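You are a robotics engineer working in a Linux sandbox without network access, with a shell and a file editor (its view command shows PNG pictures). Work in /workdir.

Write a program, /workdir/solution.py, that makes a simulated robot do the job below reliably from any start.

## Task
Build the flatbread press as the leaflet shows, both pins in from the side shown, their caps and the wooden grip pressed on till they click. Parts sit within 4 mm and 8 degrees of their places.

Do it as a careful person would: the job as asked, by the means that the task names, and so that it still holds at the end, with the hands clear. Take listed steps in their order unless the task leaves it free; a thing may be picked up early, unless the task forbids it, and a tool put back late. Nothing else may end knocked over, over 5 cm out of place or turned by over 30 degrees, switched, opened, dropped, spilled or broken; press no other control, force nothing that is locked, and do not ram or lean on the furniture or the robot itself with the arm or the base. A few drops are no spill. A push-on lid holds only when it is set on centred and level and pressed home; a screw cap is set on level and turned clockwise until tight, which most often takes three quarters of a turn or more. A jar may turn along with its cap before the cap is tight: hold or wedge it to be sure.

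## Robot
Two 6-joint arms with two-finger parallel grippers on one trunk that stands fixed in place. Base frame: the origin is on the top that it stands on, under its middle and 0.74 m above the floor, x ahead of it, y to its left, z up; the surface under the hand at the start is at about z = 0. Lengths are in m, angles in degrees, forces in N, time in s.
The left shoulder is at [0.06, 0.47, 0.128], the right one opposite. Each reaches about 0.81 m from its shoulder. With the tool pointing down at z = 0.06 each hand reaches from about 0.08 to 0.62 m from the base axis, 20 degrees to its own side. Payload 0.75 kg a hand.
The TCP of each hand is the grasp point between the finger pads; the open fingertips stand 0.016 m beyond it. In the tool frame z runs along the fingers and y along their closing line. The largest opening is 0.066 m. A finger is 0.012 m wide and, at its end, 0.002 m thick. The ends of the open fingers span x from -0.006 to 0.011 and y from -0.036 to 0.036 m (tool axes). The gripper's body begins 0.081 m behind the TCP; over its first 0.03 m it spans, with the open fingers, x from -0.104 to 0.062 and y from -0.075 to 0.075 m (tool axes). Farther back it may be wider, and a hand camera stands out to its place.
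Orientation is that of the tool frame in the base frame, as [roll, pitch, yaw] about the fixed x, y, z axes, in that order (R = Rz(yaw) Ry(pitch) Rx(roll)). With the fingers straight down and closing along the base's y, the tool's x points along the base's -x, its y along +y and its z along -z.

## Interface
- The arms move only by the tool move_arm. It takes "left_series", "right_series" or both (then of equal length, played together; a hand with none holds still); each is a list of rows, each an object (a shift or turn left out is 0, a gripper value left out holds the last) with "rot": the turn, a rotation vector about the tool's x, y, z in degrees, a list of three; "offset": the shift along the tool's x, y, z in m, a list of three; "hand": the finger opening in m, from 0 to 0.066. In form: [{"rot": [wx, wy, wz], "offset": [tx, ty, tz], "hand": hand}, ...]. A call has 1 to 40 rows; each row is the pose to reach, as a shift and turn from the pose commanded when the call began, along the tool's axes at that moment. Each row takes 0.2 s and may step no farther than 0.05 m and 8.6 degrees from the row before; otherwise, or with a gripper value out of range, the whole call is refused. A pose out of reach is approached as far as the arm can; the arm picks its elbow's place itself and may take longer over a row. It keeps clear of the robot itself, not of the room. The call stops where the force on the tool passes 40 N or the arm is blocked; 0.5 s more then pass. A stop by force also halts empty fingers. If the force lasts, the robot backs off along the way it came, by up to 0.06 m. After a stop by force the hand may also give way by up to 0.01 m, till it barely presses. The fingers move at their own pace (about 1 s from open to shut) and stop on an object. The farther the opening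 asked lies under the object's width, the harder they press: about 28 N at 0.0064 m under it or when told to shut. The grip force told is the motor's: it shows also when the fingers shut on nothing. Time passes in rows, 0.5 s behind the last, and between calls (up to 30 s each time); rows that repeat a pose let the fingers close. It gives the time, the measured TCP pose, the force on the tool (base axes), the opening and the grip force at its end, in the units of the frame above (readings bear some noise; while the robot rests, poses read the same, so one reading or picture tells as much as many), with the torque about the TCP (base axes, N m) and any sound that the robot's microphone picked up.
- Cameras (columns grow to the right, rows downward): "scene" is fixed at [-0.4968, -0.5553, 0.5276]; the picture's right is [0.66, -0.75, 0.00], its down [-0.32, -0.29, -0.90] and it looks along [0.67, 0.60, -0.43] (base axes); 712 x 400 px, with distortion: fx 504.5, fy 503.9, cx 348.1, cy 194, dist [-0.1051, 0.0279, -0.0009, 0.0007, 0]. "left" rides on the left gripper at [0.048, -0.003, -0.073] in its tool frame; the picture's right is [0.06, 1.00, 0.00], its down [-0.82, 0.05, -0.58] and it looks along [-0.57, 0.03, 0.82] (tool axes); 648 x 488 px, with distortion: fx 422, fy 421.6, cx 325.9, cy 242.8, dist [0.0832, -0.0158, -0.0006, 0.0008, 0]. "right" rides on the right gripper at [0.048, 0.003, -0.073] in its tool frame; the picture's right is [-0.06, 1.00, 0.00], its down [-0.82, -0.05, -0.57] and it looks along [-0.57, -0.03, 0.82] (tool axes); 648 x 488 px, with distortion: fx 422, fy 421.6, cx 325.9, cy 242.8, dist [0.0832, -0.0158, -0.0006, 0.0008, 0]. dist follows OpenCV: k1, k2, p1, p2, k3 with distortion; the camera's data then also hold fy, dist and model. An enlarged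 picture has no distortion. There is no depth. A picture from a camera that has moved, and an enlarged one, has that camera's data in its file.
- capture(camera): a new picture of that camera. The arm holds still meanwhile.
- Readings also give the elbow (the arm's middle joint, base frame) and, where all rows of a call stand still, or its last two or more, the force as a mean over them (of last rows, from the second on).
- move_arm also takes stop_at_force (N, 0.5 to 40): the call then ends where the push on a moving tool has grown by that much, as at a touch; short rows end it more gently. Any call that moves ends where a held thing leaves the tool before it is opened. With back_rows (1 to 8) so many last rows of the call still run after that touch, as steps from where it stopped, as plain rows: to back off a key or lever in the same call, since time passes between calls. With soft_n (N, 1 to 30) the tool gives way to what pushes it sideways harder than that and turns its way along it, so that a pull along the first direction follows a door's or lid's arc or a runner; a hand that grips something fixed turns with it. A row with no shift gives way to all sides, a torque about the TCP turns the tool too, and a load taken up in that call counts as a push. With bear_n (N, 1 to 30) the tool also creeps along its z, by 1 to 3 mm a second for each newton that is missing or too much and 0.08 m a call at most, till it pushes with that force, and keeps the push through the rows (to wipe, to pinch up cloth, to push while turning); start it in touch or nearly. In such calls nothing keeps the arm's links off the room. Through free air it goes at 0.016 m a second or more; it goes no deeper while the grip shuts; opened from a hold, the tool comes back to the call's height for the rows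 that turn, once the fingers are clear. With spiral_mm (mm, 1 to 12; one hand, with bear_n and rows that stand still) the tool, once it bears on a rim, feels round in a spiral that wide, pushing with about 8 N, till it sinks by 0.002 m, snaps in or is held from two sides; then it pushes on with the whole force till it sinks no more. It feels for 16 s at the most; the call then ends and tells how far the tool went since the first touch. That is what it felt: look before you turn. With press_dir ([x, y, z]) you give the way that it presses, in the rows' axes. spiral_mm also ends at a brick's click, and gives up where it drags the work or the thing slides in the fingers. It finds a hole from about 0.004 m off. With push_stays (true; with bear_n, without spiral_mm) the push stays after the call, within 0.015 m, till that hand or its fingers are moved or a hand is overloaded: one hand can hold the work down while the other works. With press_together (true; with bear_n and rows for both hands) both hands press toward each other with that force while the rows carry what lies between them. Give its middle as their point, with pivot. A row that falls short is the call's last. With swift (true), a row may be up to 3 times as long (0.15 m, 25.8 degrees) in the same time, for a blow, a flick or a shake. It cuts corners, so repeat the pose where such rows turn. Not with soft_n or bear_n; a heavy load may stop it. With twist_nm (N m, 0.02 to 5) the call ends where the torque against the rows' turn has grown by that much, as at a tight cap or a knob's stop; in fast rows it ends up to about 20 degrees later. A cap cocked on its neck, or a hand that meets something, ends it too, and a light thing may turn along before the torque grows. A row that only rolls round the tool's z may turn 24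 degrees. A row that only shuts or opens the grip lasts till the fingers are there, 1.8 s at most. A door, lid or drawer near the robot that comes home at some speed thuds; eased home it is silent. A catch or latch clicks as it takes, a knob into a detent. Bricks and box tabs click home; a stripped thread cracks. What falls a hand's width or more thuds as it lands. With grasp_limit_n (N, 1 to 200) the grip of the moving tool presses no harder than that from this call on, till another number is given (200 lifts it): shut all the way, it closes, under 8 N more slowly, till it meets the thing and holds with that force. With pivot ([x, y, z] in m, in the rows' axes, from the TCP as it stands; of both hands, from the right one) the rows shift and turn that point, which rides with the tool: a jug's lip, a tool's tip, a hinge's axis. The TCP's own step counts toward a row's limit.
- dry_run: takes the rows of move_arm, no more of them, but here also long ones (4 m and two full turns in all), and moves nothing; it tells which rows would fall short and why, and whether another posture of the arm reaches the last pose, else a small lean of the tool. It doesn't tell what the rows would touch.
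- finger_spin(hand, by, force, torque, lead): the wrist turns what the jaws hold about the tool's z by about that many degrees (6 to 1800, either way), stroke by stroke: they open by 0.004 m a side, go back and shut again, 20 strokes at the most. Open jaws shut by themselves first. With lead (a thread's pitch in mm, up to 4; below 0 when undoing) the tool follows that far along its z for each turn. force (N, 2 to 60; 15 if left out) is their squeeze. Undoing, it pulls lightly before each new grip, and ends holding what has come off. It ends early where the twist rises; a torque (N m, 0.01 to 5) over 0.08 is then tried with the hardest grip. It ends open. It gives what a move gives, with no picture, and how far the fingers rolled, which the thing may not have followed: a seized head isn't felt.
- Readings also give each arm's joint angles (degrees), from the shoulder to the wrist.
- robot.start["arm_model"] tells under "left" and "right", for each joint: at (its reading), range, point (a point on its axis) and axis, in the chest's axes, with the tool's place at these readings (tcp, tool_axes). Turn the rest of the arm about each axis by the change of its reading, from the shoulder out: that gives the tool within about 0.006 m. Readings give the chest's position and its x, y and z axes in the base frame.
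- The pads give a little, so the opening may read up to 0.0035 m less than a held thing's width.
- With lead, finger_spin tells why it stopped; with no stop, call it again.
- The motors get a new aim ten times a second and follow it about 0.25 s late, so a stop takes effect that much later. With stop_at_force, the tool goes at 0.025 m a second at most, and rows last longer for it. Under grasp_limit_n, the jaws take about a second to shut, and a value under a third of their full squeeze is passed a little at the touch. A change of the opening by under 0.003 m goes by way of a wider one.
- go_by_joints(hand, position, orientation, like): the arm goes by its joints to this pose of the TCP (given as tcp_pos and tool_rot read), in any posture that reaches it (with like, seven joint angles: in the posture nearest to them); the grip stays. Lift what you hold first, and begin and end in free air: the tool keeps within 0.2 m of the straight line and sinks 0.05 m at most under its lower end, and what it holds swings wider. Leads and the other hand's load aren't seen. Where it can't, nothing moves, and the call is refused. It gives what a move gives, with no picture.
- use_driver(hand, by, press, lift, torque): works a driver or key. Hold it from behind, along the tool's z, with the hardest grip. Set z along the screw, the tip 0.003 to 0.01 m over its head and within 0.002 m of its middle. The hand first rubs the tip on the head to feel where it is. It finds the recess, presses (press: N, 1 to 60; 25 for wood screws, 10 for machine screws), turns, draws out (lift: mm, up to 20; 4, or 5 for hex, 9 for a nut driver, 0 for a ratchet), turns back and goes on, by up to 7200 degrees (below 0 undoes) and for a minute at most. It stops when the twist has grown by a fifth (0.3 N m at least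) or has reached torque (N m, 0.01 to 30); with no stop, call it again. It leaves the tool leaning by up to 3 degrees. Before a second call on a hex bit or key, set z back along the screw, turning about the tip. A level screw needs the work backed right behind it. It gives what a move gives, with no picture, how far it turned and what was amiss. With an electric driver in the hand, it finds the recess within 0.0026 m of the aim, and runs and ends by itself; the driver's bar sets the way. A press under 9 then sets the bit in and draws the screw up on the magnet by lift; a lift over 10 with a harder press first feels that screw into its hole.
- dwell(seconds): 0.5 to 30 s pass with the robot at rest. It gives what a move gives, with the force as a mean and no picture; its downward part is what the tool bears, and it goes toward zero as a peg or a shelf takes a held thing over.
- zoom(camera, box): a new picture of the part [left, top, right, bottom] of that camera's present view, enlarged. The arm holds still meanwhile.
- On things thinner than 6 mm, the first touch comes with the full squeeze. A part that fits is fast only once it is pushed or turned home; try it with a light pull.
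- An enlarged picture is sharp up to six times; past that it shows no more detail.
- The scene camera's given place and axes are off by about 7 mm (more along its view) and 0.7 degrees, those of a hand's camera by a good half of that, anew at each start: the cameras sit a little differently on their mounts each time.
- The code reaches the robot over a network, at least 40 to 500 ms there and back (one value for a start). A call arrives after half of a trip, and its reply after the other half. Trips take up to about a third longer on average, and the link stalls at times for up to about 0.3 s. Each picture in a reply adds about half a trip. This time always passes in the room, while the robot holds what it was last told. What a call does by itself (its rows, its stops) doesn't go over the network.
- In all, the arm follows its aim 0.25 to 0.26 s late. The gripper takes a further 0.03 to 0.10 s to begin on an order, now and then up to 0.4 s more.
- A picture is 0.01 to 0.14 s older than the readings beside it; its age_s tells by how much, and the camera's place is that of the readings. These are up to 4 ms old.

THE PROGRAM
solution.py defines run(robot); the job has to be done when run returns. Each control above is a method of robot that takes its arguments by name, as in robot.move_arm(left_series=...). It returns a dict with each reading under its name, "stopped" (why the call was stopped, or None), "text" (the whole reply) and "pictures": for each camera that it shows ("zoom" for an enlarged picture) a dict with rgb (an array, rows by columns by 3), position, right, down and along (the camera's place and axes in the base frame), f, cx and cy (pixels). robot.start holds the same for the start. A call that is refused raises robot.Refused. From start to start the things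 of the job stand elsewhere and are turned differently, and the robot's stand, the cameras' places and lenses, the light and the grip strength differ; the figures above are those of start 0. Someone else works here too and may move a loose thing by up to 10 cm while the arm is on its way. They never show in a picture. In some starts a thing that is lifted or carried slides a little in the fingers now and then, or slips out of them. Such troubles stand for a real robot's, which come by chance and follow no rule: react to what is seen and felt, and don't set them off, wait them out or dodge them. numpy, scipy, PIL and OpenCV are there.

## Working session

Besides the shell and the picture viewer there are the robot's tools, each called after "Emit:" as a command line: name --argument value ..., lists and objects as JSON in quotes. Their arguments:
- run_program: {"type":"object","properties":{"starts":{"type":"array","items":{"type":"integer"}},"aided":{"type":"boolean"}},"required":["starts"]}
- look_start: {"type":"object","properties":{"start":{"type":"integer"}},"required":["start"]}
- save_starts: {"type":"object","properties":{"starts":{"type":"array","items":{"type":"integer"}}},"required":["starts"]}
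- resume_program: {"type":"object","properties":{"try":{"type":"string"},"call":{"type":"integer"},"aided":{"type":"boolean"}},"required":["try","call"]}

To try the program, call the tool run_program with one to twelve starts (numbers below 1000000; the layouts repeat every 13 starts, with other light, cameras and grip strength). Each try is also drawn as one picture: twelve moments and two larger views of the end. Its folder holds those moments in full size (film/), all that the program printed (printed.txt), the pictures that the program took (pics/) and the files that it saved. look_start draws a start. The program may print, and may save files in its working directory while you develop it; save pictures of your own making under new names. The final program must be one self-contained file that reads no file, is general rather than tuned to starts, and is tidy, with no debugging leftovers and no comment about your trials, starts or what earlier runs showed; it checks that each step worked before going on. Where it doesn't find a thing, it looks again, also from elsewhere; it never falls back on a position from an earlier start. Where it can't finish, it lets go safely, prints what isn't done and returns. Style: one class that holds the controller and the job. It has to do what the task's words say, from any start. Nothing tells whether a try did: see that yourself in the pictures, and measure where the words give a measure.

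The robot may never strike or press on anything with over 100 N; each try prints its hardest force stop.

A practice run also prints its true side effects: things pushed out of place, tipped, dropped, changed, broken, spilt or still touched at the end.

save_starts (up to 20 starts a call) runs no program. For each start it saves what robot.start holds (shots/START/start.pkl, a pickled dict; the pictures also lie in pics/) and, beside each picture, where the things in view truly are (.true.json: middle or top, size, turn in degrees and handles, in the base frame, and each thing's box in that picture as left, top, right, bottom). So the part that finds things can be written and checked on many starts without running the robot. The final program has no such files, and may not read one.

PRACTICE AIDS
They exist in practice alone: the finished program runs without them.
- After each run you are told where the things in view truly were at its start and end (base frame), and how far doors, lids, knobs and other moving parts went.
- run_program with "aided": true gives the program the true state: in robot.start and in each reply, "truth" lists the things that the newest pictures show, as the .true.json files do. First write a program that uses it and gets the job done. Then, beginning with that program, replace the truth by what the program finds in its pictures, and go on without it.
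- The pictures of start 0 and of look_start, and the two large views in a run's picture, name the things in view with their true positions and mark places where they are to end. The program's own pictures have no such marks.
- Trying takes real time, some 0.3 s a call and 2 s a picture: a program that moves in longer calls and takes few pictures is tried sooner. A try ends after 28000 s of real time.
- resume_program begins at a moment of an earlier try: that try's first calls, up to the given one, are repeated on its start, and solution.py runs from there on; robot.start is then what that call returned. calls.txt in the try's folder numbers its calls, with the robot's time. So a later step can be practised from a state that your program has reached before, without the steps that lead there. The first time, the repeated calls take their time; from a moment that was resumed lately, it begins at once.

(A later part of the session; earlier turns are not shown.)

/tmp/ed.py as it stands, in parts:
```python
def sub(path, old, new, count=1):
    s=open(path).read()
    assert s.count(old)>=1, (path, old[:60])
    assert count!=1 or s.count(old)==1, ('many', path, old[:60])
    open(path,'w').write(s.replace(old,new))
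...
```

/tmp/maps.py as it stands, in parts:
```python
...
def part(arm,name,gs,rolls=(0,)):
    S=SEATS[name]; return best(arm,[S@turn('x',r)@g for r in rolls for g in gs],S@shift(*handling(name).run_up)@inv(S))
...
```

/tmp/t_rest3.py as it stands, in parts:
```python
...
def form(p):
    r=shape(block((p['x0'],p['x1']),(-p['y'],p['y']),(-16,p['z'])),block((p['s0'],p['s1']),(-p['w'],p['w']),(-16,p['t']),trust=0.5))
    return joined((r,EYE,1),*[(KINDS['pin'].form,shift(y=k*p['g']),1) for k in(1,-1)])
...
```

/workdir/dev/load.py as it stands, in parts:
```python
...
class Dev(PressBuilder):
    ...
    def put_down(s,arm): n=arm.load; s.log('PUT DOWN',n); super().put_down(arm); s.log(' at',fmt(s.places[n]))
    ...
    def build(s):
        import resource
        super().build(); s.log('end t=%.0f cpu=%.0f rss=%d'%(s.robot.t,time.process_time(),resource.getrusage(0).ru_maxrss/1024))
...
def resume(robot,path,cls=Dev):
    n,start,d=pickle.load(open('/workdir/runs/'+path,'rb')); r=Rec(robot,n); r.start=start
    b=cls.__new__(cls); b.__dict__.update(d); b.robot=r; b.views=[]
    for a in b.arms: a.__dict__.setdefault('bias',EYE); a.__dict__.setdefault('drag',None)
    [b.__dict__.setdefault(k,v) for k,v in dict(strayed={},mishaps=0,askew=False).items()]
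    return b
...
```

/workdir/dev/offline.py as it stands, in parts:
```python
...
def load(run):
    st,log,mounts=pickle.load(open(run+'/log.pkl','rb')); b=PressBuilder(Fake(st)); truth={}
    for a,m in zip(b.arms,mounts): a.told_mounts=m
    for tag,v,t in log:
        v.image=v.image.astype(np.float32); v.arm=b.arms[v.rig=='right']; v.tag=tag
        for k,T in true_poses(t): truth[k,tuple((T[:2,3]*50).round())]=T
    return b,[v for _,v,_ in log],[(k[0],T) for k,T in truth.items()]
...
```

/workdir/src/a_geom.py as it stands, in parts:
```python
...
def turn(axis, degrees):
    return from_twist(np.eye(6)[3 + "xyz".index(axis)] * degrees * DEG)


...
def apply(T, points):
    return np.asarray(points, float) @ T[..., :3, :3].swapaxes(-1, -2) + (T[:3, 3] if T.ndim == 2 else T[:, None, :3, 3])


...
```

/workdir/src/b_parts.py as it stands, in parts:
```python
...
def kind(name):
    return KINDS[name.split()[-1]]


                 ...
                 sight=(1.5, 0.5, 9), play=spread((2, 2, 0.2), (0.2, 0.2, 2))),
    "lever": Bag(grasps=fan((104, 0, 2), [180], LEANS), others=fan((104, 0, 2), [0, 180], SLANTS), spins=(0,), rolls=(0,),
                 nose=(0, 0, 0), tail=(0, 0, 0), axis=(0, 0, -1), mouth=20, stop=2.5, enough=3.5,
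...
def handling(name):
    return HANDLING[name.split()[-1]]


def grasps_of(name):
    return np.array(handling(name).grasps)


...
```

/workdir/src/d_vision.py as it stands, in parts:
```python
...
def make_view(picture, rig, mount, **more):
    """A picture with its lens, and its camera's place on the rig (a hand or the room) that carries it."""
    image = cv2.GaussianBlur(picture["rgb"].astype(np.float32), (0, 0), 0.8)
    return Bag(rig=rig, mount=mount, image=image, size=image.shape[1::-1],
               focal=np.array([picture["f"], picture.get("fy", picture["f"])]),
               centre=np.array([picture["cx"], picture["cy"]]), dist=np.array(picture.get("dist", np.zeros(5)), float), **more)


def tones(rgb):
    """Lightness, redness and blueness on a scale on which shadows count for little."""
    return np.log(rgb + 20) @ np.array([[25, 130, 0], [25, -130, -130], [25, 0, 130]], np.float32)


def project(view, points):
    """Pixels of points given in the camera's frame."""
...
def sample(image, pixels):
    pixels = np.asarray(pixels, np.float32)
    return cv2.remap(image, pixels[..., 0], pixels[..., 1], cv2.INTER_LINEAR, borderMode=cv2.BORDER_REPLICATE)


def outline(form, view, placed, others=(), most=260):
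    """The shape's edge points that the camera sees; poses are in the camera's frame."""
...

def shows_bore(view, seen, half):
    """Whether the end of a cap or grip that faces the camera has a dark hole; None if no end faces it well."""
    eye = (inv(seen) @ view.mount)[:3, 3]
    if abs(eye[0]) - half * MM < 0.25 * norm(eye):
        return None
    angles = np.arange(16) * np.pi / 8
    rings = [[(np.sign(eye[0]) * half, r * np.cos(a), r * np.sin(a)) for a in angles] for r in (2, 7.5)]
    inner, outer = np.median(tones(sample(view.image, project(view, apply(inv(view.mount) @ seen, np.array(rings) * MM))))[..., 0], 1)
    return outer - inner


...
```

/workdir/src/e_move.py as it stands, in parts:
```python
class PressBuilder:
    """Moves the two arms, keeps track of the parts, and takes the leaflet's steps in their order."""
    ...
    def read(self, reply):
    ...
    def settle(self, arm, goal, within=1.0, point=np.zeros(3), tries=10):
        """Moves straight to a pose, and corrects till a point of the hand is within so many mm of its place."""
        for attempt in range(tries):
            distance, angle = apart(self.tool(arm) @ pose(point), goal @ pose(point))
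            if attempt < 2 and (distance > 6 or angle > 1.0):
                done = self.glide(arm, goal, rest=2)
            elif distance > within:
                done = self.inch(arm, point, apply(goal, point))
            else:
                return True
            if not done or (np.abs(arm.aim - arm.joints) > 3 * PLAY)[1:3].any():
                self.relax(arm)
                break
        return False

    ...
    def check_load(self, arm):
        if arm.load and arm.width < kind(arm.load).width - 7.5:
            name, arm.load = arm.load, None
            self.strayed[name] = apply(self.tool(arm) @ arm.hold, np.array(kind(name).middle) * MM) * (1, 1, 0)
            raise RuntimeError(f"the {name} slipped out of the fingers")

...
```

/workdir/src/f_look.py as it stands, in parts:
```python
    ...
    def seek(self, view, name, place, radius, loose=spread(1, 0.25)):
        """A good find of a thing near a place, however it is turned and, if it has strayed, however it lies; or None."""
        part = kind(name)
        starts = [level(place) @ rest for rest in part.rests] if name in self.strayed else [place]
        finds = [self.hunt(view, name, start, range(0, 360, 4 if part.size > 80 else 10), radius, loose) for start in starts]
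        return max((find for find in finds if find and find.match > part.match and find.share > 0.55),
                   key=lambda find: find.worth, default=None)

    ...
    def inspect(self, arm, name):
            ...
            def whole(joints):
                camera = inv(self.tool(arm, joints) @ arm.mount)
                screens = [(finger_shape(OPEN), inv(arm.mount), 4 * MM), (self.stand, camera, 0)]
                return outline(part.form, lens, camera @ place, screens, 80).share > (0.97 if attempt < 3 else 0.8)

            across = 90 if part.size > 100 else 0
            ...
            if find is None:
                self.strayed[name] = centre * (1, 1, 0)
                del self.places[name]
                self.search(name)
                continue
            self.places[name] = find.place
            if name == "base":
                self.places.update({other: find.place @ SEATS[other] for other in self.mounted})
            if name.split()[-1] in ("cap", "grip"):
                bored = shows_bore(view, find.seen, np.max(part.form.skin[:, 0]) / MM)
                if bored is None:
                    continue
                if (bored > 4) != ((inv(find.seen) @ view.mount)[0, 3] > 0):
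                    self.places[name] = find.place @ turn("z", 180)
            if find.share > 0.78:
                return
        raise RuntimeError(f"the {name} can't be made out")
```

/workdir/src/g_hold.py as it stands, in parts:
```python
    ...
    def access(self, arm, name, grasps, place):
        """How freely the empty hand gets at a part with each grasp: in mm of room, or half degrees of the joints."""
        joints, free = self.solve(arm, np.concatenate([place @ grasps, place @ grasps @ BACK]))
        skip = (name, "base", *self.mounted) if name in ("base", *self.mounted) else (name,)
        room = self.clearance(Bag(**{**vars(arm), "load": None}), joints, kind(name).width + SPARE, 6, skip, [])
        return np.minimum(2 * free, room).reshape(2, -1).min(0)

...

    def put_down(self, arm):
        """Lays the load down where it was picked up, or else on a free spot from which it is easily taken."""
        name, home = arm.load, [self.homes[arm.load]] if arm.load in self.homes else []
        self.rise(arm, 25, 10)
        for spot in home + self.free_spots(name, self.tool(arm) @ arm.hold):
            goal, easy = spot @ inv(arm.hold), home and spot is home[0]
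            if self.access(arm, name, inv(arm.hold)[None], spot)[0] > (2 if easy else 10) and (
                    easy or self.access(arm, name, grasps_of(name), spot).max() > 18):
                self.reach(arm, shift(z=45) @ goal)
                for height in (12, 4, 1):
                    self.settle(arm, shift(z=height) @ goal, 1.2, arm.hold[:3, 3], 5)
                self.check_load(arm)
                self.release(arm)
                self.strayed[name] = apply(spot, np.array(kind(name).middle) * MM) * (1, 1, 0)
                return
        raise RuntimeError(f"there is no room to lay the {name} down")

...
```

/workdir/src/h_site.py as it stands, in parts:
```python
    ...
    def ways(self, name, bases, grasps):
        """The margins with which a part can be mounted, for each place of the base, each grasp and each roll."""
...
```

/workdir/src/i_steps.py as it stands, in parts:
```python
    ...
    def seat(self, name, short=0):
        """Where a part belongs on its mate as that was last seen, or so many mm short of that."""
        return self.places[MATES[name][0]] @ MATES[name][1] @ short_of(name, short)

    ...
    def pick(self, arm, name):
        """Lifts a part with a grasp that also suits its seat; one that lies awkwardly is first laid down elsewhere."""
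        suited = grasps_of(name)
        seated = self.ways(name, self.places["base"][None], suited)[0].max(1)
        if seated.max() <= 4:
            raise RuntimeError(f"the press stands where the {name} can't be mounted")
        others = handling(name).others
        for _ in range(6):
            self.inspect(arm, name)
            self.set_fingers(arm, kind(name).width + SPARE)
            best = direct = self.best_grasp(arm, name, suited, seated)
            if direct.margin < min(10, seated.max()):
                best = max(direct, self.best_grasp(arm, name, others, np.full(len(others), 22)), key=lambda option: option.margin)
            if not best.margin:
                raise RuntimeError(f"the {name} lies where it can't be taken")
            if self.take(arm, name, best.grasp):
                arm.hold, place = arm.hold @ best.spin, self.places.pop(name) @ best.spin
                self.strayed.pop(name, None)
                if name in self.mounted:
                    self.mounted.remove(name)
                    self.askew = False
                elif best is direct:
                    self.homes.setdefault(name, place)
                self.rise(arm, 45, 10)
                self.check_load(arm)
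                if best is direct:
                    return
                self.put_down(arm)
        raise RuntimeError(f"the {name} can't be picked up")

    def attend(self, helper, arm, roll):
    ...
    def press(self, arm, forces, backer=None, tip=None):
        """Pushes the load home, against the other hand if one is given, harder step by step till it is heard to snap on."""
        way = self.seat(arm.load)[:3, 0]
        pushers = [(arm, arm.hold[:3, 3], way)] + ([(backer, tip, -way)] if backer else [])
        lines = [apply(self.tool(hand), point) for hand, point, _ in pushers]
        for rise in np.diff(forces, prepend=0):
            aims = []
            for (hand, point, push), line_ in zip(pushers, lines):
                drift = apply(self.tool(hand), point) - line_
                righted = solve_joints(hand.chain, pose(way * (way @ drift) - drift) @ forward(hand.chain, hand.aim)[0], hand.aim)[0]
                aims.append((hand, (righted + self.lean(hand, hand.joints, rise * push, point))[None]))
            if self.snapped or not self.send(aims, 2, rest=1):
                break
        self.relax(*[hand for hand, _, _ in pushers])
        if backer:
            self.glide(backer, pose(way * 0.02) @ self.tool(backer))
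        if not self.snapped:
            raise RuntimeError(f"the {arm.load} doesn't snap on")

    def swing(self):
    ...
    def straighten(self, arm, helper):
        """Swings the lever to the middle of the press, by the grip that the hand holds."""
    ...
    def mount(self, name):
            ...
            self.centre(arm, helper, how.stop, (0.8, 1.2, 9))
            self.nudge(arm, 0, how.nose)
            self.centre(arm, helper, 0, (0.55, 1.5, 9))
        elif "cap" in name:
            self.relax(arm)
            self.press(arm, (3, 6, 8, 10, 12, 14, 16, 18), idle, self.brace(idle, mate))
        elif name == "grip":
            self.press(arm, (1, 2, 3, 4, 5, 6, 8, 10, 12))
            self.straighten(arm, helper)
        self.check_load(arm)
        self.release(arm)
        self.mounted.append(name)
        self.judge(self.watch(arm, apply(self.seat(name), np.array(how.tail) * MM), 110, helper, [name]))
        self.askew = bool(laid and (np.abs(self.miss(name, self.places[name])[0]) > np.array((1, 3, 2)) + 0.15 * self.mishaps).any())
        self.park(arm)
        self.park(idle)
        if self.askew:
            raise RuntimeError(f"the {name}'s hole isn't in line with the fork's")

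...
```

```bash
cd /workdir; cat /tmp/ed.py; cat > /tmp/e1.py <<'EOF'
exec(open('/tmp/ed.py').read())
sub(V,'''def shows_bore(view, seen, half):
    """Whether the end of a cap or grip that faces the camera has a dark hole; None if no end faces it well."""
    eye = (inv(seen) @ view.mount)[:3, 3]
    if abs(eye[0]) - half * MM < 0.25 * norm(eye):
        return None
    angles = np.arange(16) * np.pi / 8
    rings = [[(np.sign(eye[0]) * half, r * np.cos(a), r * np.sin(a)) for a in angles] for r in (2, 7.5)]
    inner, outer = np.median(tones(sample(view.image, project(view, apply(inv(view.mount) @ seen, np.array(rings) * MM))))[..., 0], 1)
    return outer - inner
''','''def end_on(form, placed):
    """How squarely one end of a cap or grip faces the camera, from 0 to 1; its pose is in the camera's frame."""
    eye = inv(placed)[:3, 3]
    return (abs(eye[0]) - form.skin[:, 0].max()) / norm(eye)


def bore_ahead(view, form, placed):
    """Whether a cap's or grip's dark bore is at the end where its pose has it."""
    end, angles = np.sign(inv(placed)[0, 3]) * form.skin[:, 0].max(), np.arange(16) * np.pi / 8
    rings = [[(end, r * np.cos(a), r * np.sin(a)) for a in angles] for r in (2 * MM, 7.5 * MM)]
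    inner, outer = np.median(tones(sample(view.image, project(view, apply(placed, rings))))[..., 0], 1)
    return (outer - inner > 4) == (end > 0)
''')
sub(L,'''        part = kind(name)
        lens = make_view(self.robot.start["pictures"][arm.hand], arm.hand, arm.mount)
        for attempt in range(6):
''','''        part, bored = kind(name), name.split()[-1] in ("cap", "grip")
        lens = make_view(self.robot.start["pictures"][arm.hand], arm.hand, arm.mount)
        for attempt in range(6):
''')
sub(L,'''                return outline(part.form, lens, camera @ place, screens, 80).share > (0.97 if attempt < 3 else 0.8)
''','''                return ((not bored or attempt > 3 or end_on(part.form, camera @ place) > 0.3)
                        and outline(part.form, lens, camera @ place, screens, 80).share > (0.97 if attempt < 3 else 0.8))
''')
sub(L,'''            if name.split()[-1] in ("cap", "grip"):
                bored = shows_bore(view, find.seen, np.max(part.form.skin[:, 0]) / MM)
                if bored is None:
                    continue
                if (bored > 4) != ((inv(find.seen) @ view.mount)[0, 3] > 0):
                    self.places[name] = find.place @ turn("z", 180)
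            if find.share > 0.78:
                return
''','''            shown = bored and end_on(part.form, inv(view.mount) @ find.seen) > 0.25
            if shown and not bore_ahead(view, part.form, inv(view.mount) @ find.seen):
                self.places[name] = find.place @ turn("z", 180)
            if find.share > 0.78 and (shown or not bored or attempt > 3):
                return
''')
sub(M,'''            if not done or (np.abs(arm.aim - arm.joints) > 3 * PLAY)[1:3].any():''','''            if not done or arm.force[2] > 18 or (np.abs(arm.aim - arm.joints) > 3 * PLAY)[1:3].any():''')
sub(P,'''fan((104, 0, 2), [180], LEANS), others=fan((104, 0, 2), [0, 180], SLANTS)''','''fan((104, 0, 3.5), [180], LEANS), others=fan((104, 0, 3.5), [0, 180], SLANTS)''')
sub(H,'''    def put_down(self, arm):
        """Lays the load down where it was picked up, or else on a free spot from which it is easily taken."""
        name, home = arm.load, [self.homes[arm.load]] if arm.load in self.homes else []
''','''    def put_down(self, arm):
        """Lays the load down where it was picked up, or else on a free spot from which it is easily taken to its seat."""
        name, home = arm.load, [self.homes[arm.load]] if arm.load in self.homes else []
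        seated = self.ways(name, self.places["base"][None], grasps_of(name))[0].max(1)
        suited = grasps_of(name)[seated >= min(18, seated.max() - 3)]
''')
sub(H,'''easy or self.access(arm, name, grasps_of(name), spot).max() > 18):''','''easy or self.access(arm, name, suited, spot).max() > 18):''')
sub(I,'''        others = handling(name).others
        for _ in range(6):
''','''        others, wanted = handling(name).others, min(10, seated.max())
        for _ in range(6):
''')
sub(I,'''            if direct.margin < min(10, seated.max()):''','''            if direct.margin < wanted:''')
sub(I,'''                self.put_down(arm)
        raise RuntimeError(f"the {name} can't be picked up")''','''                self.put_down(arm)
                wanted = 4
        raise RuntimeError(f"the {name} can't be picked up")''')
sub(I,'''        if not self.snapped:
            raise RuntimeError(f"the {arm.load} doesn't snap on")
''','')
sub(I,'''            self.straighten(arm, helper)
        self.check_load(arm)
''','''            if self.snapped:
                self.straighten(arm, helper)
        self.check_load(arm)
        if not (laid or "pin" in name or self.snapped):
            raise RuntimeError(f"the {name} doesn't snap on")
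''')
EOF
python3 /tmp/e1.py; grep -n "shows_bore" -r src dev/*.py; cat > solution.py <<'EOF'
exec(open('/workdir/dev/load.py').read())
def run(robot):
    b=resume(robot,'041_start43/ck_high_cap_541.pkl')
    b.build()
EOF
```

```text
def sub(path, old, new, count=1):
    s=open(path).read()
    assert s.count(old)>=1, (path, old[:60])
    assert count!=1 or s.count(old)==1, ('many', path, old[:60])
    open(path,'w').write(s.replace(old,new))
def cut(path, first, last, new):
    s=open(path).read()
    a=s.index(first); b=s.index(last,a) if last else len(s)
    open(path,'w').write(s[:a]+new+s[b:])
G,P,A,V,M,L,H,S,I=['/workdir/src/'+n+'.py' for n in 'a_geom b_parts c_arm d_vision e_move f_look g_hold h_site i_steps'.split()]
```

Emit:
resume_program --try "041_start43" --call 541 --aided true

```text
start 43: the program ran to its end; ended at 1154 s after 201 calls; force stops 0; side effects: none; picture: runs/043_start43/film.png
truly, at the start (base frame, m): press base middle [0.178, 0.072, 0.033], turned -12.0 degrees; press plate middle [0.244, 0.347, 0.013], turned -9.0 degrees; press lever middle [0.094, -0.119, 0.008], turned -99.0 degrees; hinge pin middle [0.058, -0.276, 0.016], turned 0.0 degrees; hinge pin middle [0.122, -0.276, 0.016], turned 0.0 degrees; wooden grip middle [0.252, -0.253, 0.012], turned -82.0 degrees; pin cap middle [0.015, 0.218, 0.01], turned -23.0 degrees; pin cap middle [0.049, 0.307, 0.01], turned -19.0 degrees; leaflet middle [0.433, -0.088, 0.133], turned -98.0 degrees
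truly, at the end (base frame, m): press base middle [0.202, 0.072, 0.033], turned -164.0 degrees; press plate middle [0.205, 0.057, 0.033], turned -163.0 degrees; press lever middle [0.206, 0.058, 0.054], turned -164.0 degrees; hinge pin middle [0.174, 0.165, 0.053], turned -74.0 degrees; hinge pin middle [0.227, -0.021, 0.033], turned -74.0 degrees; wooden grip middle [0.243, -0.068, 0.054], turned -164.0 degrees; pin cap middle [0.258, -0.012, 0.033], turned -74.0 degrees; pin cap middle [0.206, 0.174, 0.053], turned -74.0 degrees; leaflet middle [0.433, -0.088, 0.133], turned -98.0 degrees
.93(194) 0.91(79) 0.98(124) | 0.95(397) 0.95(155) 0.87(91)
#628    look [-13.2  -0.6  -1.5] [14.5 -0.1  0.5] 0.97(167) 0.94(54) 1.00(124) | 0.96(296) 0.98(107) 0.93(63)
#632    look [-13.    0.   -0.1] [15.1  0.4  0.7] 0.97(159) 0.94(52) 0.99(124) | 0.96(294) 0.98(104) 0.94(70)
#635    look [-7.9 -1.1 -0.4] [14.8  0.1  1.4] 0.98(150) 1.00(44) 0.99(124) | 0.97(296) 0.98(106) 0.92(58)
#638    look [-6.9  1.5  0.6] [15.   0.6  0.4] 0.99(145) 1.00(43) 0.98(121) | 0.94(296) 0.91(107) 0.95(58)
#648    look [-7.3  0.4 -0.3] [15.1  1.1  1.9] 0.97(148) 0.98(45) 0.98(123) | 0.92(240) 0.96(139) 0.00(0)
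#652 press [-7.3  0.3 -0.5]
   #654 move_arm heard: snap
#660 judge high pin 0.99(137) [-0.5  0.4 -0. ] high cap 0.95(172) [ 0.7  0.1 -0.1] swing -1.0
#663 state base [205.6 72.2 -0.2 | -0.2 -0.3 -73.6] high pin [-0.5 0.4 -0.0 | -0.0 -0.4 -0.0] high cap [1.2 -0.4 -0.2 | 16.2 0.5 0.5]
#663 == mount grip t=1027 cpu=23
 lw 24#670 grasp grip [257.3 -251.8 12.2 | 0.4 0.2 -171.4] [-7.2 0.0 10.6 | 180.0 15.0 180.0] margin 22
#681 take right grip True 22.8 m=0.83 [-3.9 -0.1 11.6 | -179.9 -15.2 -179.5]
#691    look [-40.9  -1.7   1.3] [-0.7  0.1  0.1] 0.87(505) 0.82(141) 0.96(178) | 0.90(445) 0.80(170) 0.81(163)
#697    look [-30.1  -0.1  -0.8] [-1.1 -0.4 -0.1] 0.87(281) 0.86(149) 0.94(172) | 0.91(296) 0.87(159) 0.86(153)
#703    look [-29.5   0.3  -0.6] [-1.1 -0.3 -0.1] 0.92(287) 0.89(147) 0.94(172) | 0.92(289) 0.89(158) 0.85(150)
#706    look [-25.1   0.7  -1. ] [-1.7 -0.6  0.1] 0.87(263) 0.86(133) 0.93(172) | 0.90(277) 0.85(146) 0.88(154)
#710    look [-19.2   0.1   0.1] [-1.  -0.3 -0.5] 0.80(248) 0.76(111) 0.94(179) | 0.94(229) 0.91(113) 0.86(152)
#714    look [-11.5  -0.1   0.1] [-1.4 -0.3 -0.8] 0.89(182) 0.81(79) 0.91(180) | 0.96(226) 0.98(99) 0.88(153)
#718    look [-3.8 -0.   0.8] [-0.4  0.6 -1.3] 0.84(90) 0.77(56) 0.90(184) | 0.96(231) 1.00(86) 0.89(144)
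#718 press [-3.8 -0.   0.8]
   #721 move_arm heard: snap
#724    look [-1.3 -0.6 -0.9] [-1.1  0.1 -0.2] 0.94(90) 0.94(57) 0.87(189) | 0.94(199) 0.91(86) 0.86(137)
#727    look [-0.3  0.2  0.6] [-1.5  0.7 -0.8] 0.80(71) 0.75(51) 0.88(186) | 0.94(230) 0.99(74) 0.87(142)
#732 judge high cap 0.00(0) [-0.  0. -0.] grip 0.93(425) [-0.6  0.1  0.4] swing 0.9
#734 state base [205.6 73.1 -1.4 | 0.2 -0.0 -73.8] high cap [0.0 -0.0 0.0 | -0.0 -0.0 0.0] grip [0.1 -0.9 0.4 | -1.5 0.1 0.3]
#734 review
#741 judge high cap 0.00(0) [-0.  0. -0.] grip 0.81(249) [ 0.3  0.1 -0.2] swing 0.9
The press is built.
#742 end t=1154 cpu=46 rss=140
```

```bash
cd /workdir; grep -v "   look" runs/043_start43/printed.txt | cut -c1-200 | head -30; cat > solution.py <<'EOF'
exec(open('/workdir/dev/load.py').read())
def run(robot):
    b=resume(robot,'041_start47/ck_grip_535.pkl')
    b.build()
EOF
ls runs/041_start47/*.pkl
```

```text
#541 review
#545 judge lever 1.00(63) [-0.4  0.8 -0.1] high pin 0.77(170) [-1.9 -0.2 -0.7] swing 0.1
#549 == mount high cap t=870 cpu=8
 lw -2 lw -2 lw -2#557 grasp high cap [51.7 306.3 8.0 | 0.2 0.2 -107.8] 0 margin 0
 lw 22#558 grasp high cap [51.7 306.3 8.0 | 0.2 0.2 -107.8] [3.5 0.0 11.0 | 180.0 0.0 180.0] margin 22
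#571 take left high cap True 18.9 m=0.94 [3.8 0.0 10.4 | -180.0 -0.6 179.9]
#572 PUT DOWN high cap
#586  at [60.2 299.9 10.1 | -0.7 0.9 -120.3]
 lw -2 lw 8 lw -2 lw 12#596 grasp high cap [60.8 300.0 8.3 | 0.1 0.1 -120.8] [0.7 0.0 11.5 | 180.0 10.0 180.0] margin 15
#609 take left high cap True 18.9 m=0.96 [2.9 -0.0 11.4 | 179.4 -10.9 -179.9]
#652 press [-7.3  0.3 -0.5]
   #654 move_arm heard: snap
#660 judge high pin 0.99(137) [-0.5  0.4 -0. ] high cap 0.95(172) [ 0.7  0.1 -0.1] swing -1.0
#663 state base [205.6 72.2 -0.2 | -0.2 -0.3 -73.6] high pin [-0.5 0.4 -0.0 | -0.0 -0.4 -0.0] high cap [1.2 -0.4 -0.2 | 16.2 0.5 0.5]
#663 == mount grip t=1027 cpu=23
 lw 24#670 grasp grip [257.3 -251.8 12.2 | 0.4 0.2 -171.4] [-7.2 0.0 10.6 | 180.0 15.0 180.0] margin 22
#681 take right grip True 22.8 m=0.83 [-3.9 -0.1 11.6 | -179.9 -15.2 -179.5]
#718 press [-3.8 -0.   0.8]
   #721 move_arm heard: snap
#732 judge high cap 0.00(0) [-0.  0. -0.] grip 0.93(425) [-0.6  0.1  0.4] swing 0.9
#734 state base [205.6 73.1 -1.4 | 0.2 -0.0 -73.8] high cap [0.0 -0.0 0.0 | -0.0 -0.0 0.0] grip [0.1 -0.9 0.4 | -1.5 0.1 0.3]
#734 review
#741 judge high cap 0.00(0) [-0.  0. -0.] grip 0.81(249) [ 0.3  0.1 -0.2] swing 0.9
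The press is built.
#742 end t=1154 cpu=46 rss=140
runs/041_start47/ck_grip_535.pkl
runs/041_start47/ck_grip_725.pkl
runs/041_start47/ck_high_cap_450.pkl
runs/041_start47/ck_high_pin_364.pkl
runs/041_start47/ck_lever_304.pkl
runs/041_start47/ck_low_cap_234.pkl
runs/041_start47/ck_low_pin_160.pkl
runs/041_start47/ck_plate_91.pkl
runs/041_start47/ck_site.pkl
runs/041_start47/ck_site_725.pkl
runs/041_start47/ck_survey.pkl
```

```bash
cd /workdir; cat > dev/make.py <<'EOF'
"""Assembles solution.py from src/ and reports names that are defined but never used."""
import glob,ast,collections,sys
text=''.join(open(f).read() for f in sorted(glob.glob('/workdir/src/*.py')))+'\n\ndef run(robot):\n    PressBuilder(robot).build()\n'
open(sys.argv[1] if len(sys.argv)>1 else '/workdir/solution.py','w').write(text)
tree=ast.parse(text); used=collections.Counter(); defined=set()
for n in ast.walk(tree):
    if isinstance(n,ast.Name) and isinstance(n.ctx,ast.Load): used[n.id]+=1
    if isinstance(n,ast.Attribute) and isinstance(n.ctx,ast.Load): used[n.attr]+=1
    if isinstance(n,ast.FunctionDef): defined.add(n.name)
    if isinstance(n,ast.Name) and isinstance(n.ctx,ast.Store): defined.add(n.id)
    if isinstance(n,ast.Attribute) and isinstance(n.ctx,ast.Store): defined.add(n.attr)
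    if isinstance(n,ast.alias): defined.add(n.asname or n.name)
    if isinstance(n,ast.arg): defined.add(n.arg)
    if isinstance(n,ast.Call) and getattr(n.func,'id','')=='Bag': defined|={k.arg for k in n.keywords if k.arg}
print('unused:',sorted(d for d in defined if not used[d]))
import builtins
print('undefined:',sorted({n.id for n in ast.walk(tree) if isinstance(n,ast.Name)}-defined-set(dir(builtins))-{'PressBuilder'}))
for f in ast.walk(tree):
    if isinstance(f,ast.FunctionDef):
        st={n.id for n in ast.walk(f) if isinstance(n,ast.Name) and isinstance(n.ctx,ast.Store)}|{a.arg for a in f.args.args}
        ld={n.id for n in ast.walk(f) if isinstance(n,ast.Name) and isinstance(n.ctx,ast.Load)}
        if st-ld-{'_','self'}: print('  unused in',f.name,st-ld-{'_','self'})
print(len(text.split('\n')),'lines; longest',max(map(len,text.split('\n'))))
EOF
python3 dev/make.py; python3 -c "
import time;t=time.time()
exec(open('/workdir/solution.py').read());print(time.time()-t)"
```

```text
unused: ['_', '__init__', 'run']
undefined: ['trouble']
1920 lines; longest 141
0.8638641834259033
```

Emit:
run_program --starts '[52,53,54,55,56,57,58,59,60,61,62,63]'

```text
start 52: the program ran to its end; ended at 1004 s after 608 calls; force stops 0; side effects: none; picture: runs/044_start52/film.png
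truly, at the start (base frame, m): press base middle [0.223, 0.034, 0.033], turned 139.0 degrees; press plate middle [0.203, 0.317, 0.013], turned -88.0 degrees; press lever middle [0.18, -0.164, 0.008], turned -98.0 degrees; hinge pin middle [0.058, -0.276, 0.016], turned 0.0 degrees; hinge pin middle [0.122, -0.276, 0.016], turned 0.0 degrees; wooden grip middle [0.185, -0.271, 0.012], turned -84.0 degrees; pin cap middle [0.009, 0.094, 0.01], turned -24.0 degrees; pin cap middle [0.053, 0.206, 0.01], turned 17.0 degrees; leaflet middle [0.501, 0.005, 0.133], turned -91.0 degrees
truly, at the end (base frame, m): press base middle [0.246, 0.051, 0.033], turned 168.0 degrees; press plate middle [0.243, 0.036, 0.033], turned 169.0 degrees; press lever middle [0.243, 0.036, 0.054], turned 168.0 degrees; hinge pin middle [0.265, 0.146, 0.053], turned -102.0 degrees; hinge pin middle [0.225, -0.043, 0.033], turned 78.0 degrees; wooden grip middle [0.216, -0.092, 0.054], turned 168.0 degrees; pin cap middle [0.257, -0.049, 0.033], turned 78.0 degrees; pin cap middle [0.297, 0.14, 0.053], turned -102.0 degrees; leaflet middle [0.501, 0.005, 0.133], turned -91.0 degrees
Trouble: the right arm finds no clear way.
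The press is built.

start 53: the program ran to its end; ended at 771 s after 603 calls; force stops 0; side effects: none; picture: runs/044_start53/film.png
truly, at the start (base frame, m): press base middle [0.238, 0.03, 0.033], turned -27.0 degrees; press plate middle [0.129, -0.239, 0.013], turned -28.0 degrees; press lever middle [0.135, 0.212, 0.008], turned 91.0 degrees; hinge pin middle [0.292, 0.326, 0.016], turned 180.0 degrees; hinge pin middle [0.228, 0.326, 0.016], turned 180.0 degrees; wooden grip middle [0.086, 0.299, 0.012], turned 76.0 degrees; pin cap middle [0.313, -0.191, 0.01], turned 180.0 degrees; pin cap middle [0.327, -0.256, 0.01], turned 167.0 degrees
truly, at the end (base frame, m): press base middle [0.238, 0.03, 0.033], turned -27.0 degrees; press plate middle [0.244, 0.044, 0.033], turned -27.0 degrees; press lever middle [0.245, 0.044, 0.054], turned -27.0 degrees; hinge pin middle [0.282, 0.116, 0.033], turned 63.0 degrees; hinge pin middle [0.195, -0.057, 0.053], turned 63.0 degrees; wooden grip middle [0.305, 0.161, 0.054], turned -27.0 degrees; pin cap middle [0.166, -0.042, 0.053], turned 63.0 degrees; pin cap middle [0.253, 0.131, 0.033], turned -117.0 degrees
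The press is built.

start 54: the program ran to its end; ended at 1058 s after 700 calls; force stops 0; side effects: none; picture: runs/044_start54/film.png
truly, at the start (base frame, m): press base middle [0.194, -0.005, 0.033], turned 87.0 degrees; press plate middle [0.123, -0.289, 0.013], turned -104.0 degrees; press lever middle [0.127, 0.145, 0.008], turned 97.0 degrees; hinge pin middle [0.242, 0.326, 0.016], turned 180.0 degrees; hinge pin middle [0.178, 0.326, 0.016], turned 180.0 degrees; wooden grip middle [-0.041, 0.261, 0.012], turned 124.0 degrees; pin cap middle [0.262, -0.176, 0.01], turned -166.0 degrees; pin cap middle [0.324, -0.174, 0.01], turned -159.0 degrees
truly, at the end (base frame, m): press base middle [0.227, -0.016, 0.033], turned 37.0 degrees; press plate middle [0.218, -0.003, 0.033], turned 38.0 degrees; press lever middle [0.218, -0.005, 0.054], turned 37.0 degrees; hinge pin middle [0.17, 0.063, 0.033], turned 127.0 degrees; hinge pin middle [0.286, -0.093, 0.053], turned 127.0 degrees; wooden grip middle [0.139, 0.1, 0.054], turned 37.0 degrees; pin cap middle [0.144, 0.043, 0.033], turned 127.0 degrees; pin cap middle [0.26, -0.112, 0.053], turned 127.0 degrees
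Trouble: the lever isn't seen where it should be.
The press is built.

start 55: the program ran to its end; ended at 763 s after 548 calls; force stops 0; side effects: none; picture: runs/044_start55/film.png
truly, at the start (base frame, m): press base middle [0.191, -0.023, 0.033], turned -96.0 degrees; press plate middle [0.26, 0.329, 0.013], turned -103.0 degrees; press lever middle [0.124, -0.165, 0.008], turned -100.0 degrees; hinge pin middle [0.058, -0.276, 0.016], turned 0.0 degrees; hinge pin middle [0.122, -0.276, 0.016], turned 0.0 degrees; wooden grip middle [0.341, -0.208, 0.012], turned -97.0 degrees; pin cap middle [0.03, 0.128, 0.01], turned -42.0 degrees; pin cap middle [0.147, 0.188, 0.01], turned -20.0 degrees
truly, at the end (base frame, m): press base middle [0.191, -0.023, 0.033], turned -96.0 degrees; press plate middle [0.207, -0.026, 0.033], turned -95.0 degrees; press lever middle [0.206, -0.024, 0.054], turned -96.0 degrees; hinge pin middle [0.095, -0.015, 0.053], turned -6.0 degrees; hinge pin middle [0.287, -0.034, 0.033], turned -7.0 degrees; wooden grip middle [0.337, -0.038, 0.054], turned -96.0 degrees; pin cap middle [0.291, -0.001, 0.033], turned -7.0 degrees; pin cap middle [0.098, 0.018, 0.053], turned -6.0 degrees; leaflet middle [0.512, 0.0, 0.133], turned -93.0 degrees
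The press is built.

start 56: the program ran to its end; ended at 1156 s after 767 calls; force stops 0; side effects: none; picture: runs/044_start56/film.png
truly, at the start (base frame, m): press base middle [0.178, 0.072, 0.033], turned -12.0 degrees; press plate middle [0.244, 0.347, 0.013], turned -9.0 degrees; press lever middle [0.094, -0.119, 0.008], turned -99.0 degrees; hinge pin middle [0.058, -0.276, 0.016], turned 0.0 degrees; hinge pin middle [0.122, -0.276, 0.016], turned 0.0 degrees; wooden grip middle [0.252, -0.253, 0.012], turned -82.0 degrees; pin cap middle [0.015, 0.218, 0.01], turned -23.0 degrees; pin cap middle [0.049, 0.307, 0.01], turned -19.0 degrees; leaflet middle [0.433, -0.088, 0.133], turned -98.0 degrees
truly, at the end (base frame, m): press base middle [0.216, 0.085, 0.033], turned -165.0 degrees; press plate middle [0.22, 0.07, 0.033], turned -164.0 degrees; press lever middle [0.22, 0.071, 0.054], turned -165.0 degrees; hinge pin middle [0.189, 0.178, 0.053], turned -75.0 degrees; hinge pin middle [0.24, -0.008, 0.033], turned -75.0 degrees; wooden grip middle [0.255, -0.056, 0.054], turned -165.0 degrees; pin cap middle [0.272, 0.0, 0.033], turned -75.0 degrees; pin cap middle [0.221, 0.187, 0.053], turned -75.0 degrees; leaflet middle [0.433, -0.088, 0.133], turned -98.0 degrees
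The press is built.

start 57: the program ran to its end; ended at 1357 s after 810 calls; force stops 0; side effects: none; picture: runs/044_start57/film.png
truly, at the start (base frame, m): press base middle [0.168, 0.075, 0.033], turned 91.0 degrees; press plate middle [0.287, 0.388, 0.013], turned 170.0 degrees; press lever middle [0.105, -0.185, 0.008], turned -98.0 degrees; hinge pin middle [0.058, -0.276, 0.016], turned 0.0 degrees; hinge pin middle [0.122, -0.276, 0.016], turned 0.0 degrees; wooden grip middle [0.243, -0.287, 0.012], turned -80.0 degrees; pin cap middle [0.114, 0.236, 0.01], turned -4.0 degrees; pin cap middle [0.143, 0.306, 0.01], turned -18.0 degrees; leaflet middle [0.433, -0.067, 0.133], turned -88.0 degrees
truly, at the end (base frame, m): press base middle [0.202, 0.001, 0.033], turned 173.0 degrees; press plate middle [0.199, -0.014, 0.033], turned 174.0 degrees; press lever middle [0.201, -0.014, 0.054], turned 173.0 degrees; hinge pin middle [0.214, 0.098, 0.053], turned -97.0 degrees; hinge pin middle [0.189, -0.094, 0.033], turned -98.0 degrees; wooden grip middle [0.184, -0.144, 0.054], turned 173.0 degrees; pin cap middle [0.221, -0.099, 0.033], turned 82.0 degrees; pin cap middle [0.246, 0.093, 0.053], turned -97.0 degrees; leaflet middle [0.433, -0.067, 0.133], turned -88.0 degrees
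Trouble: the low cap doesn't snap on.
The press is built.

start 58: the program ran to its end; ended at 913 s after 674 calls; force stops 0; side effects: none; picture: runs/044_start58/film.png
truly, at the start (base frame, m): press base middle [0.23, 0.091, 0.033], turned 151.0 degrees; press plate middle [0.064, -0.204, 0.013], turned 163.0 degrees; press lever middle [0.15, 0.253, 0.008], turned 91.0 degrees; hinge pin middle [0.242, 0.376, 0.016], turned 180.0 degrees; hinge pin middle [0.178, 0.376, 0.016], turned 180.0 degrees; wooden grip middle [0.011, 0.333, 0.012], turned 108.0 degrees; pin cap middle [0.267, -0.141, 0.01], turned -180.0 degrees; pin cap middle [0.269, -0.227, 0.01], turned 172.0 degrees
truly, at the end (base frame, m): press base middle [0.237, 0.063, 0.033], turned 139.0 degrees; press plate middle [0.227, 0.051, 0.033], turned 140.0 degrees; press lever middle [0.226, 0.051, 0.054], turned 140.0 degrees; hinge pin middle [0.173, -0.009, 0.033], turned 51.0 degrees; hinge pin middle [0.298, 0.137, 0.053], turned 49.0 degrees; wooden grip middle [0.141, -0.049, 0.054], turned 140.0 degrees; pin cap middle [0.323, 0.116, 0.053], turned -131.0 degrees; pin cap middle [0.198, -0.03, 0.033], turned -129.0 degrees
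The press is built.

start 59: the program ran to its end; ended at 865 s after 622 calls; force stops 0; side effects: none; picture: runs/044_start59/film.png
truly, at the start (base frame, m): press base middle [0.177, 0.082, 0.033], turned 15.0 degrees; press plate middle [0.287, 0.343, 0.013], turned 83.0 degrees; press lever middle [0.217, -0.078, 0.008], turned -91.0 degrees; hinge pin middle [0.058, -0.276, 0.016], turned 0.0 degrees; hinge pin middle [0.122, -0.276, 0.016], turned 0.0 degrees; wooden grip middle [0.247, -0.199, 0.012], turned -78.0 degrees; pin cap middle [0.011, 0.156, 0.01], turned 22.0 degrees; pin cap middle [-0.023, 0.221, 0.01], turned -5.0 degrees; leaflet middle [0.485, -0.077, 0.133], turned -85.0 degrees
truly, at the end (base frame, m): press base middle [0.241, 0.075, 0.033], turned -155.0 degrees; press plate middle [0.248, 0.061, 0.033], turned -155.0 degrees; press lever middle [0.247, 0.062, 0.054], turned -155.0 degrees; hinge pin middle [0.199, 0.162, 0.053], turned -65.0 degrees; hinge pin middle [0.28, -0.013, 0.033], turned -65.0 degrees; wooden grip middle [0.303, -0.057, 0.054], turned -155.0 degrees; pin cap middle [0.229, 0.176, 0.053], turned -65.0 degrees; pin cap middle [0.309, 0.001, 0.033], turned 115.0 degrees; leaflet middle [0.485, -0.077, 0.133], turned -85.0 degrees
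The press is built.

start 60: the program ran to its end; ended at 1076 s after 759 calls; force stops 0; side effects: none; picture: runs/044_start60/film.png
truly, at the start (base frame, m): press base middle [0.2, -0.006, 0.033], turned 110.0 degrees; press plate middle [0.055, -0.269, 0.013], turned -47.0 degrees; press lever middle [0.127, 0.234, 0.008], turned 85.0 degrees; hinge pin middle [0.242, 0.326, 0.016], turned 180.0 degrees; hinge pin middle [0.178, 0.326, 0.016], turned 180.0 degrees; wooden grip middle [0.038, 0.32, 0.012], turned 117.0 degrees; pin cap middle [0.209, -0.199, 0.01], turned 158.0 degrees; pin cap middle [0.278, -0.253, 0.01], turned -155.0 degrees
truly, at the end (base frame, m): press base middle [0.231, 0.059, 0.033], turned 136.0 degrees; press plate middle [0.22, 0.048, 0.033], turned 136.0 degrees; press lever middle [0.22, 0.048, 0.054], turned 136.0 degrees; hinge pin middle [0.162, -0.009, 0.033], turned 47.0 degrees; hinge pin middle [0.298, 0.129, 0.053], turned -134.0 degrees; wooden grip middle [0.129, -0.046, 0.054], turned 136.0 degrees; pin cap middle [0.186, -0.031, 0.033], turned -133.0 degrees; pin cap middle [0.321, 0.106, 0.053], turned -134.0 degrees
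The press is built.

start 61: the program ran to its end; ended at 887 s after 641 calls; force stops 0; side effects: none; picture: runs/044_start61/film.png
truly, at the start (base frame, m): press base middle [0.23, 0.102, 0.033], turned -34.0 degrees; press plate middle [0.301, 0.384, 0.013], turned -18.0 degrees; press lever middle [0.197, -0.138, 0.008], turned -109.0 degrees; hinge pin middle [0.058, -0.276, 0.016], turned 0.0 degrees; hinge pin middle [0.122, -0.276, 0.016], turned 0.0 degrees; wooden grip middle [0.258, -0.294, 0.012], turned -71.0 degrees; pin cap middle [0.009, 0.213, 0.01], turned -13.0 degrees; pin cap middle [-0.011, 0.263, 0.01], turned 14.0 degrees; leaflet middle [0.513, 0.013, 0.133], turned -88.0 degrees
truly, at the end (base frame, m): press base middle [0.271, 0.044, 0.033], turned -140.0 degrees; press plate middle [0.281, 0.033, 0.033], turned -140.0 degrees; press lever middle [0.281, 0.033, 0.054], turned -140.0 degrees; hinge pin middle [0.208, 0.118, 0.053], turned -50.0 degrees; hinge pin middle [0.331, -0.031, 0.033], turned -51.0 degrees; wooden grip middle [0.365, -0.068, 0.054], turned -140.0 degrees; pin cap middle [0.357, -0.01, 0.033], turned -51.0 degrees; pin cap middle [0.233, 0.139, 0.053], turned -50.0 degrees; leaflet middle [0.513, 0.013, 0.133], turned -88.0 degrees
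The press is built.

start 62: the program ran to its end; ended at 835 s after 626 calls; force stops 0; side effects: none; picture: runs/044_start62/film.png
truly, at the start (base frame, m): press base middle [0.197, -0.038, 0.033], turned 95.0 degrees; press plate middle [0.087, -0.297, 0.013], turned -107.0 degrees; press lever middle [0.159, 0.137, 0.008], turned 103.0 degrees; hinge pin middle [0.242, 0.276, 0.016], turned 180.0 degrees; hinge pin middle [0.178, 0.276, 0.016], turned 180.0 degrees; wooden grip middle [-0.03, 0.139, 0.012], turned 61.0 degrees; pin cap middle [0.243, -0.198, 0.01], turned -172.0 degrees; pin cap middle [0.298, -0.186, 0.01], turned -140.0 degrees
truly, at the end (base frame, m): press base middle [0.243, -0.045, 0.033], turned 25.0 degrees; press plate middle [0.237, -0.031, 0.033], turned 25.0 degrees; press lever middle [0.237, -0.032, 0.054], turned 25.0 degrees; hinge pin middle [0.204, 0.042, 0.033], turned 115.0 degrees; hinge pin middle [0.286, -0.132, 0.053], turned 115.0 degrees; wooden grip middle [0.181, 0.087, 0.054], turned 25.0 degrees; pin cap middle [0.174, 0.029, 0.033], turned 115.0 degrees; pin cap middle [0.256, -0.146, 0.053], turned 115.0 degrees
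The press is built.

start 63: the program ran to its end; ended at 1106 s after 735 calls; force stops 0; side effects: none; picture: runs/044_start63/film.png
truly, at the start (base frame, m): press base middle [0.191, 0.037, 0.033], turned 0.0 degrees; press plate middle [0.04, -0.286, 0.013], turned -41.0 degrees; press lever middle [0.051, 0.212, 0.008], turned 97.0 degrees; hinge pin middle [0.192, 0.326, 0.016], turned 180.0 degrees; hinge pin middle [0.128, 0.326, 0.016], turned 180.0 degrees; wooden grip middle [-0.039, 0.307, 0.012], turned 110.0 degrees; pin cap middle [0.195, -0.11, 0.01], turned 148.0 degrees; pin cap middle [0.254, -0.201, 0.01], turned -164.0 degrees
truly, at the end (base frame, m): press base middle [0.188, 0.054, 0.033], turned 0.0 degrees; press plate middle [0.189, 0.07, 0.033], turned 1.0 degrees; press lever middle [0.187, 0.071, 0.054], turned 0.0 degrees; hinge pin middle [0.189, 0.151, 0.033], turned 89.0 degrees; hinge pin middle [0.19, -0.042, 0.053], turned 90.0 degrees; wooden grip middle [0.186, 0.202, 0.054], turned 0.0 degrees; pin cap middle [0.156, 0.151, 0.033], turned 89.0 degrees; pin cap middle [0.157, -0.042, 0.053], turned 90.0 degrees
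The press is built.
```

```bash
cd /workdir; cp solution.py old/solution_044.py; cp -r src old/src_044; ls runs/044_start52 | head; ls runs/044_start52/pics | wc -l; ls runs/044_start52/film; tail -3 runs/044_start52/calls.txt; df -h /workdir | tail -1
```

```text
calls.txt
film
film.png
pics
printed.txt
solution.py
418
00_0s.png
01_45s.png
02_71s.png
03_111s.png
04_179s.png
05_250s.png
06_312s.png
07_440s.png
08_549s.png
09_753s.png
10_881s.png
11_1004s.png
606 995.3 s move_arm
607 995.7 s zoom
608 1003.7 s move_arm
/dev/vda        252G  6.2G   76G   8% /
```

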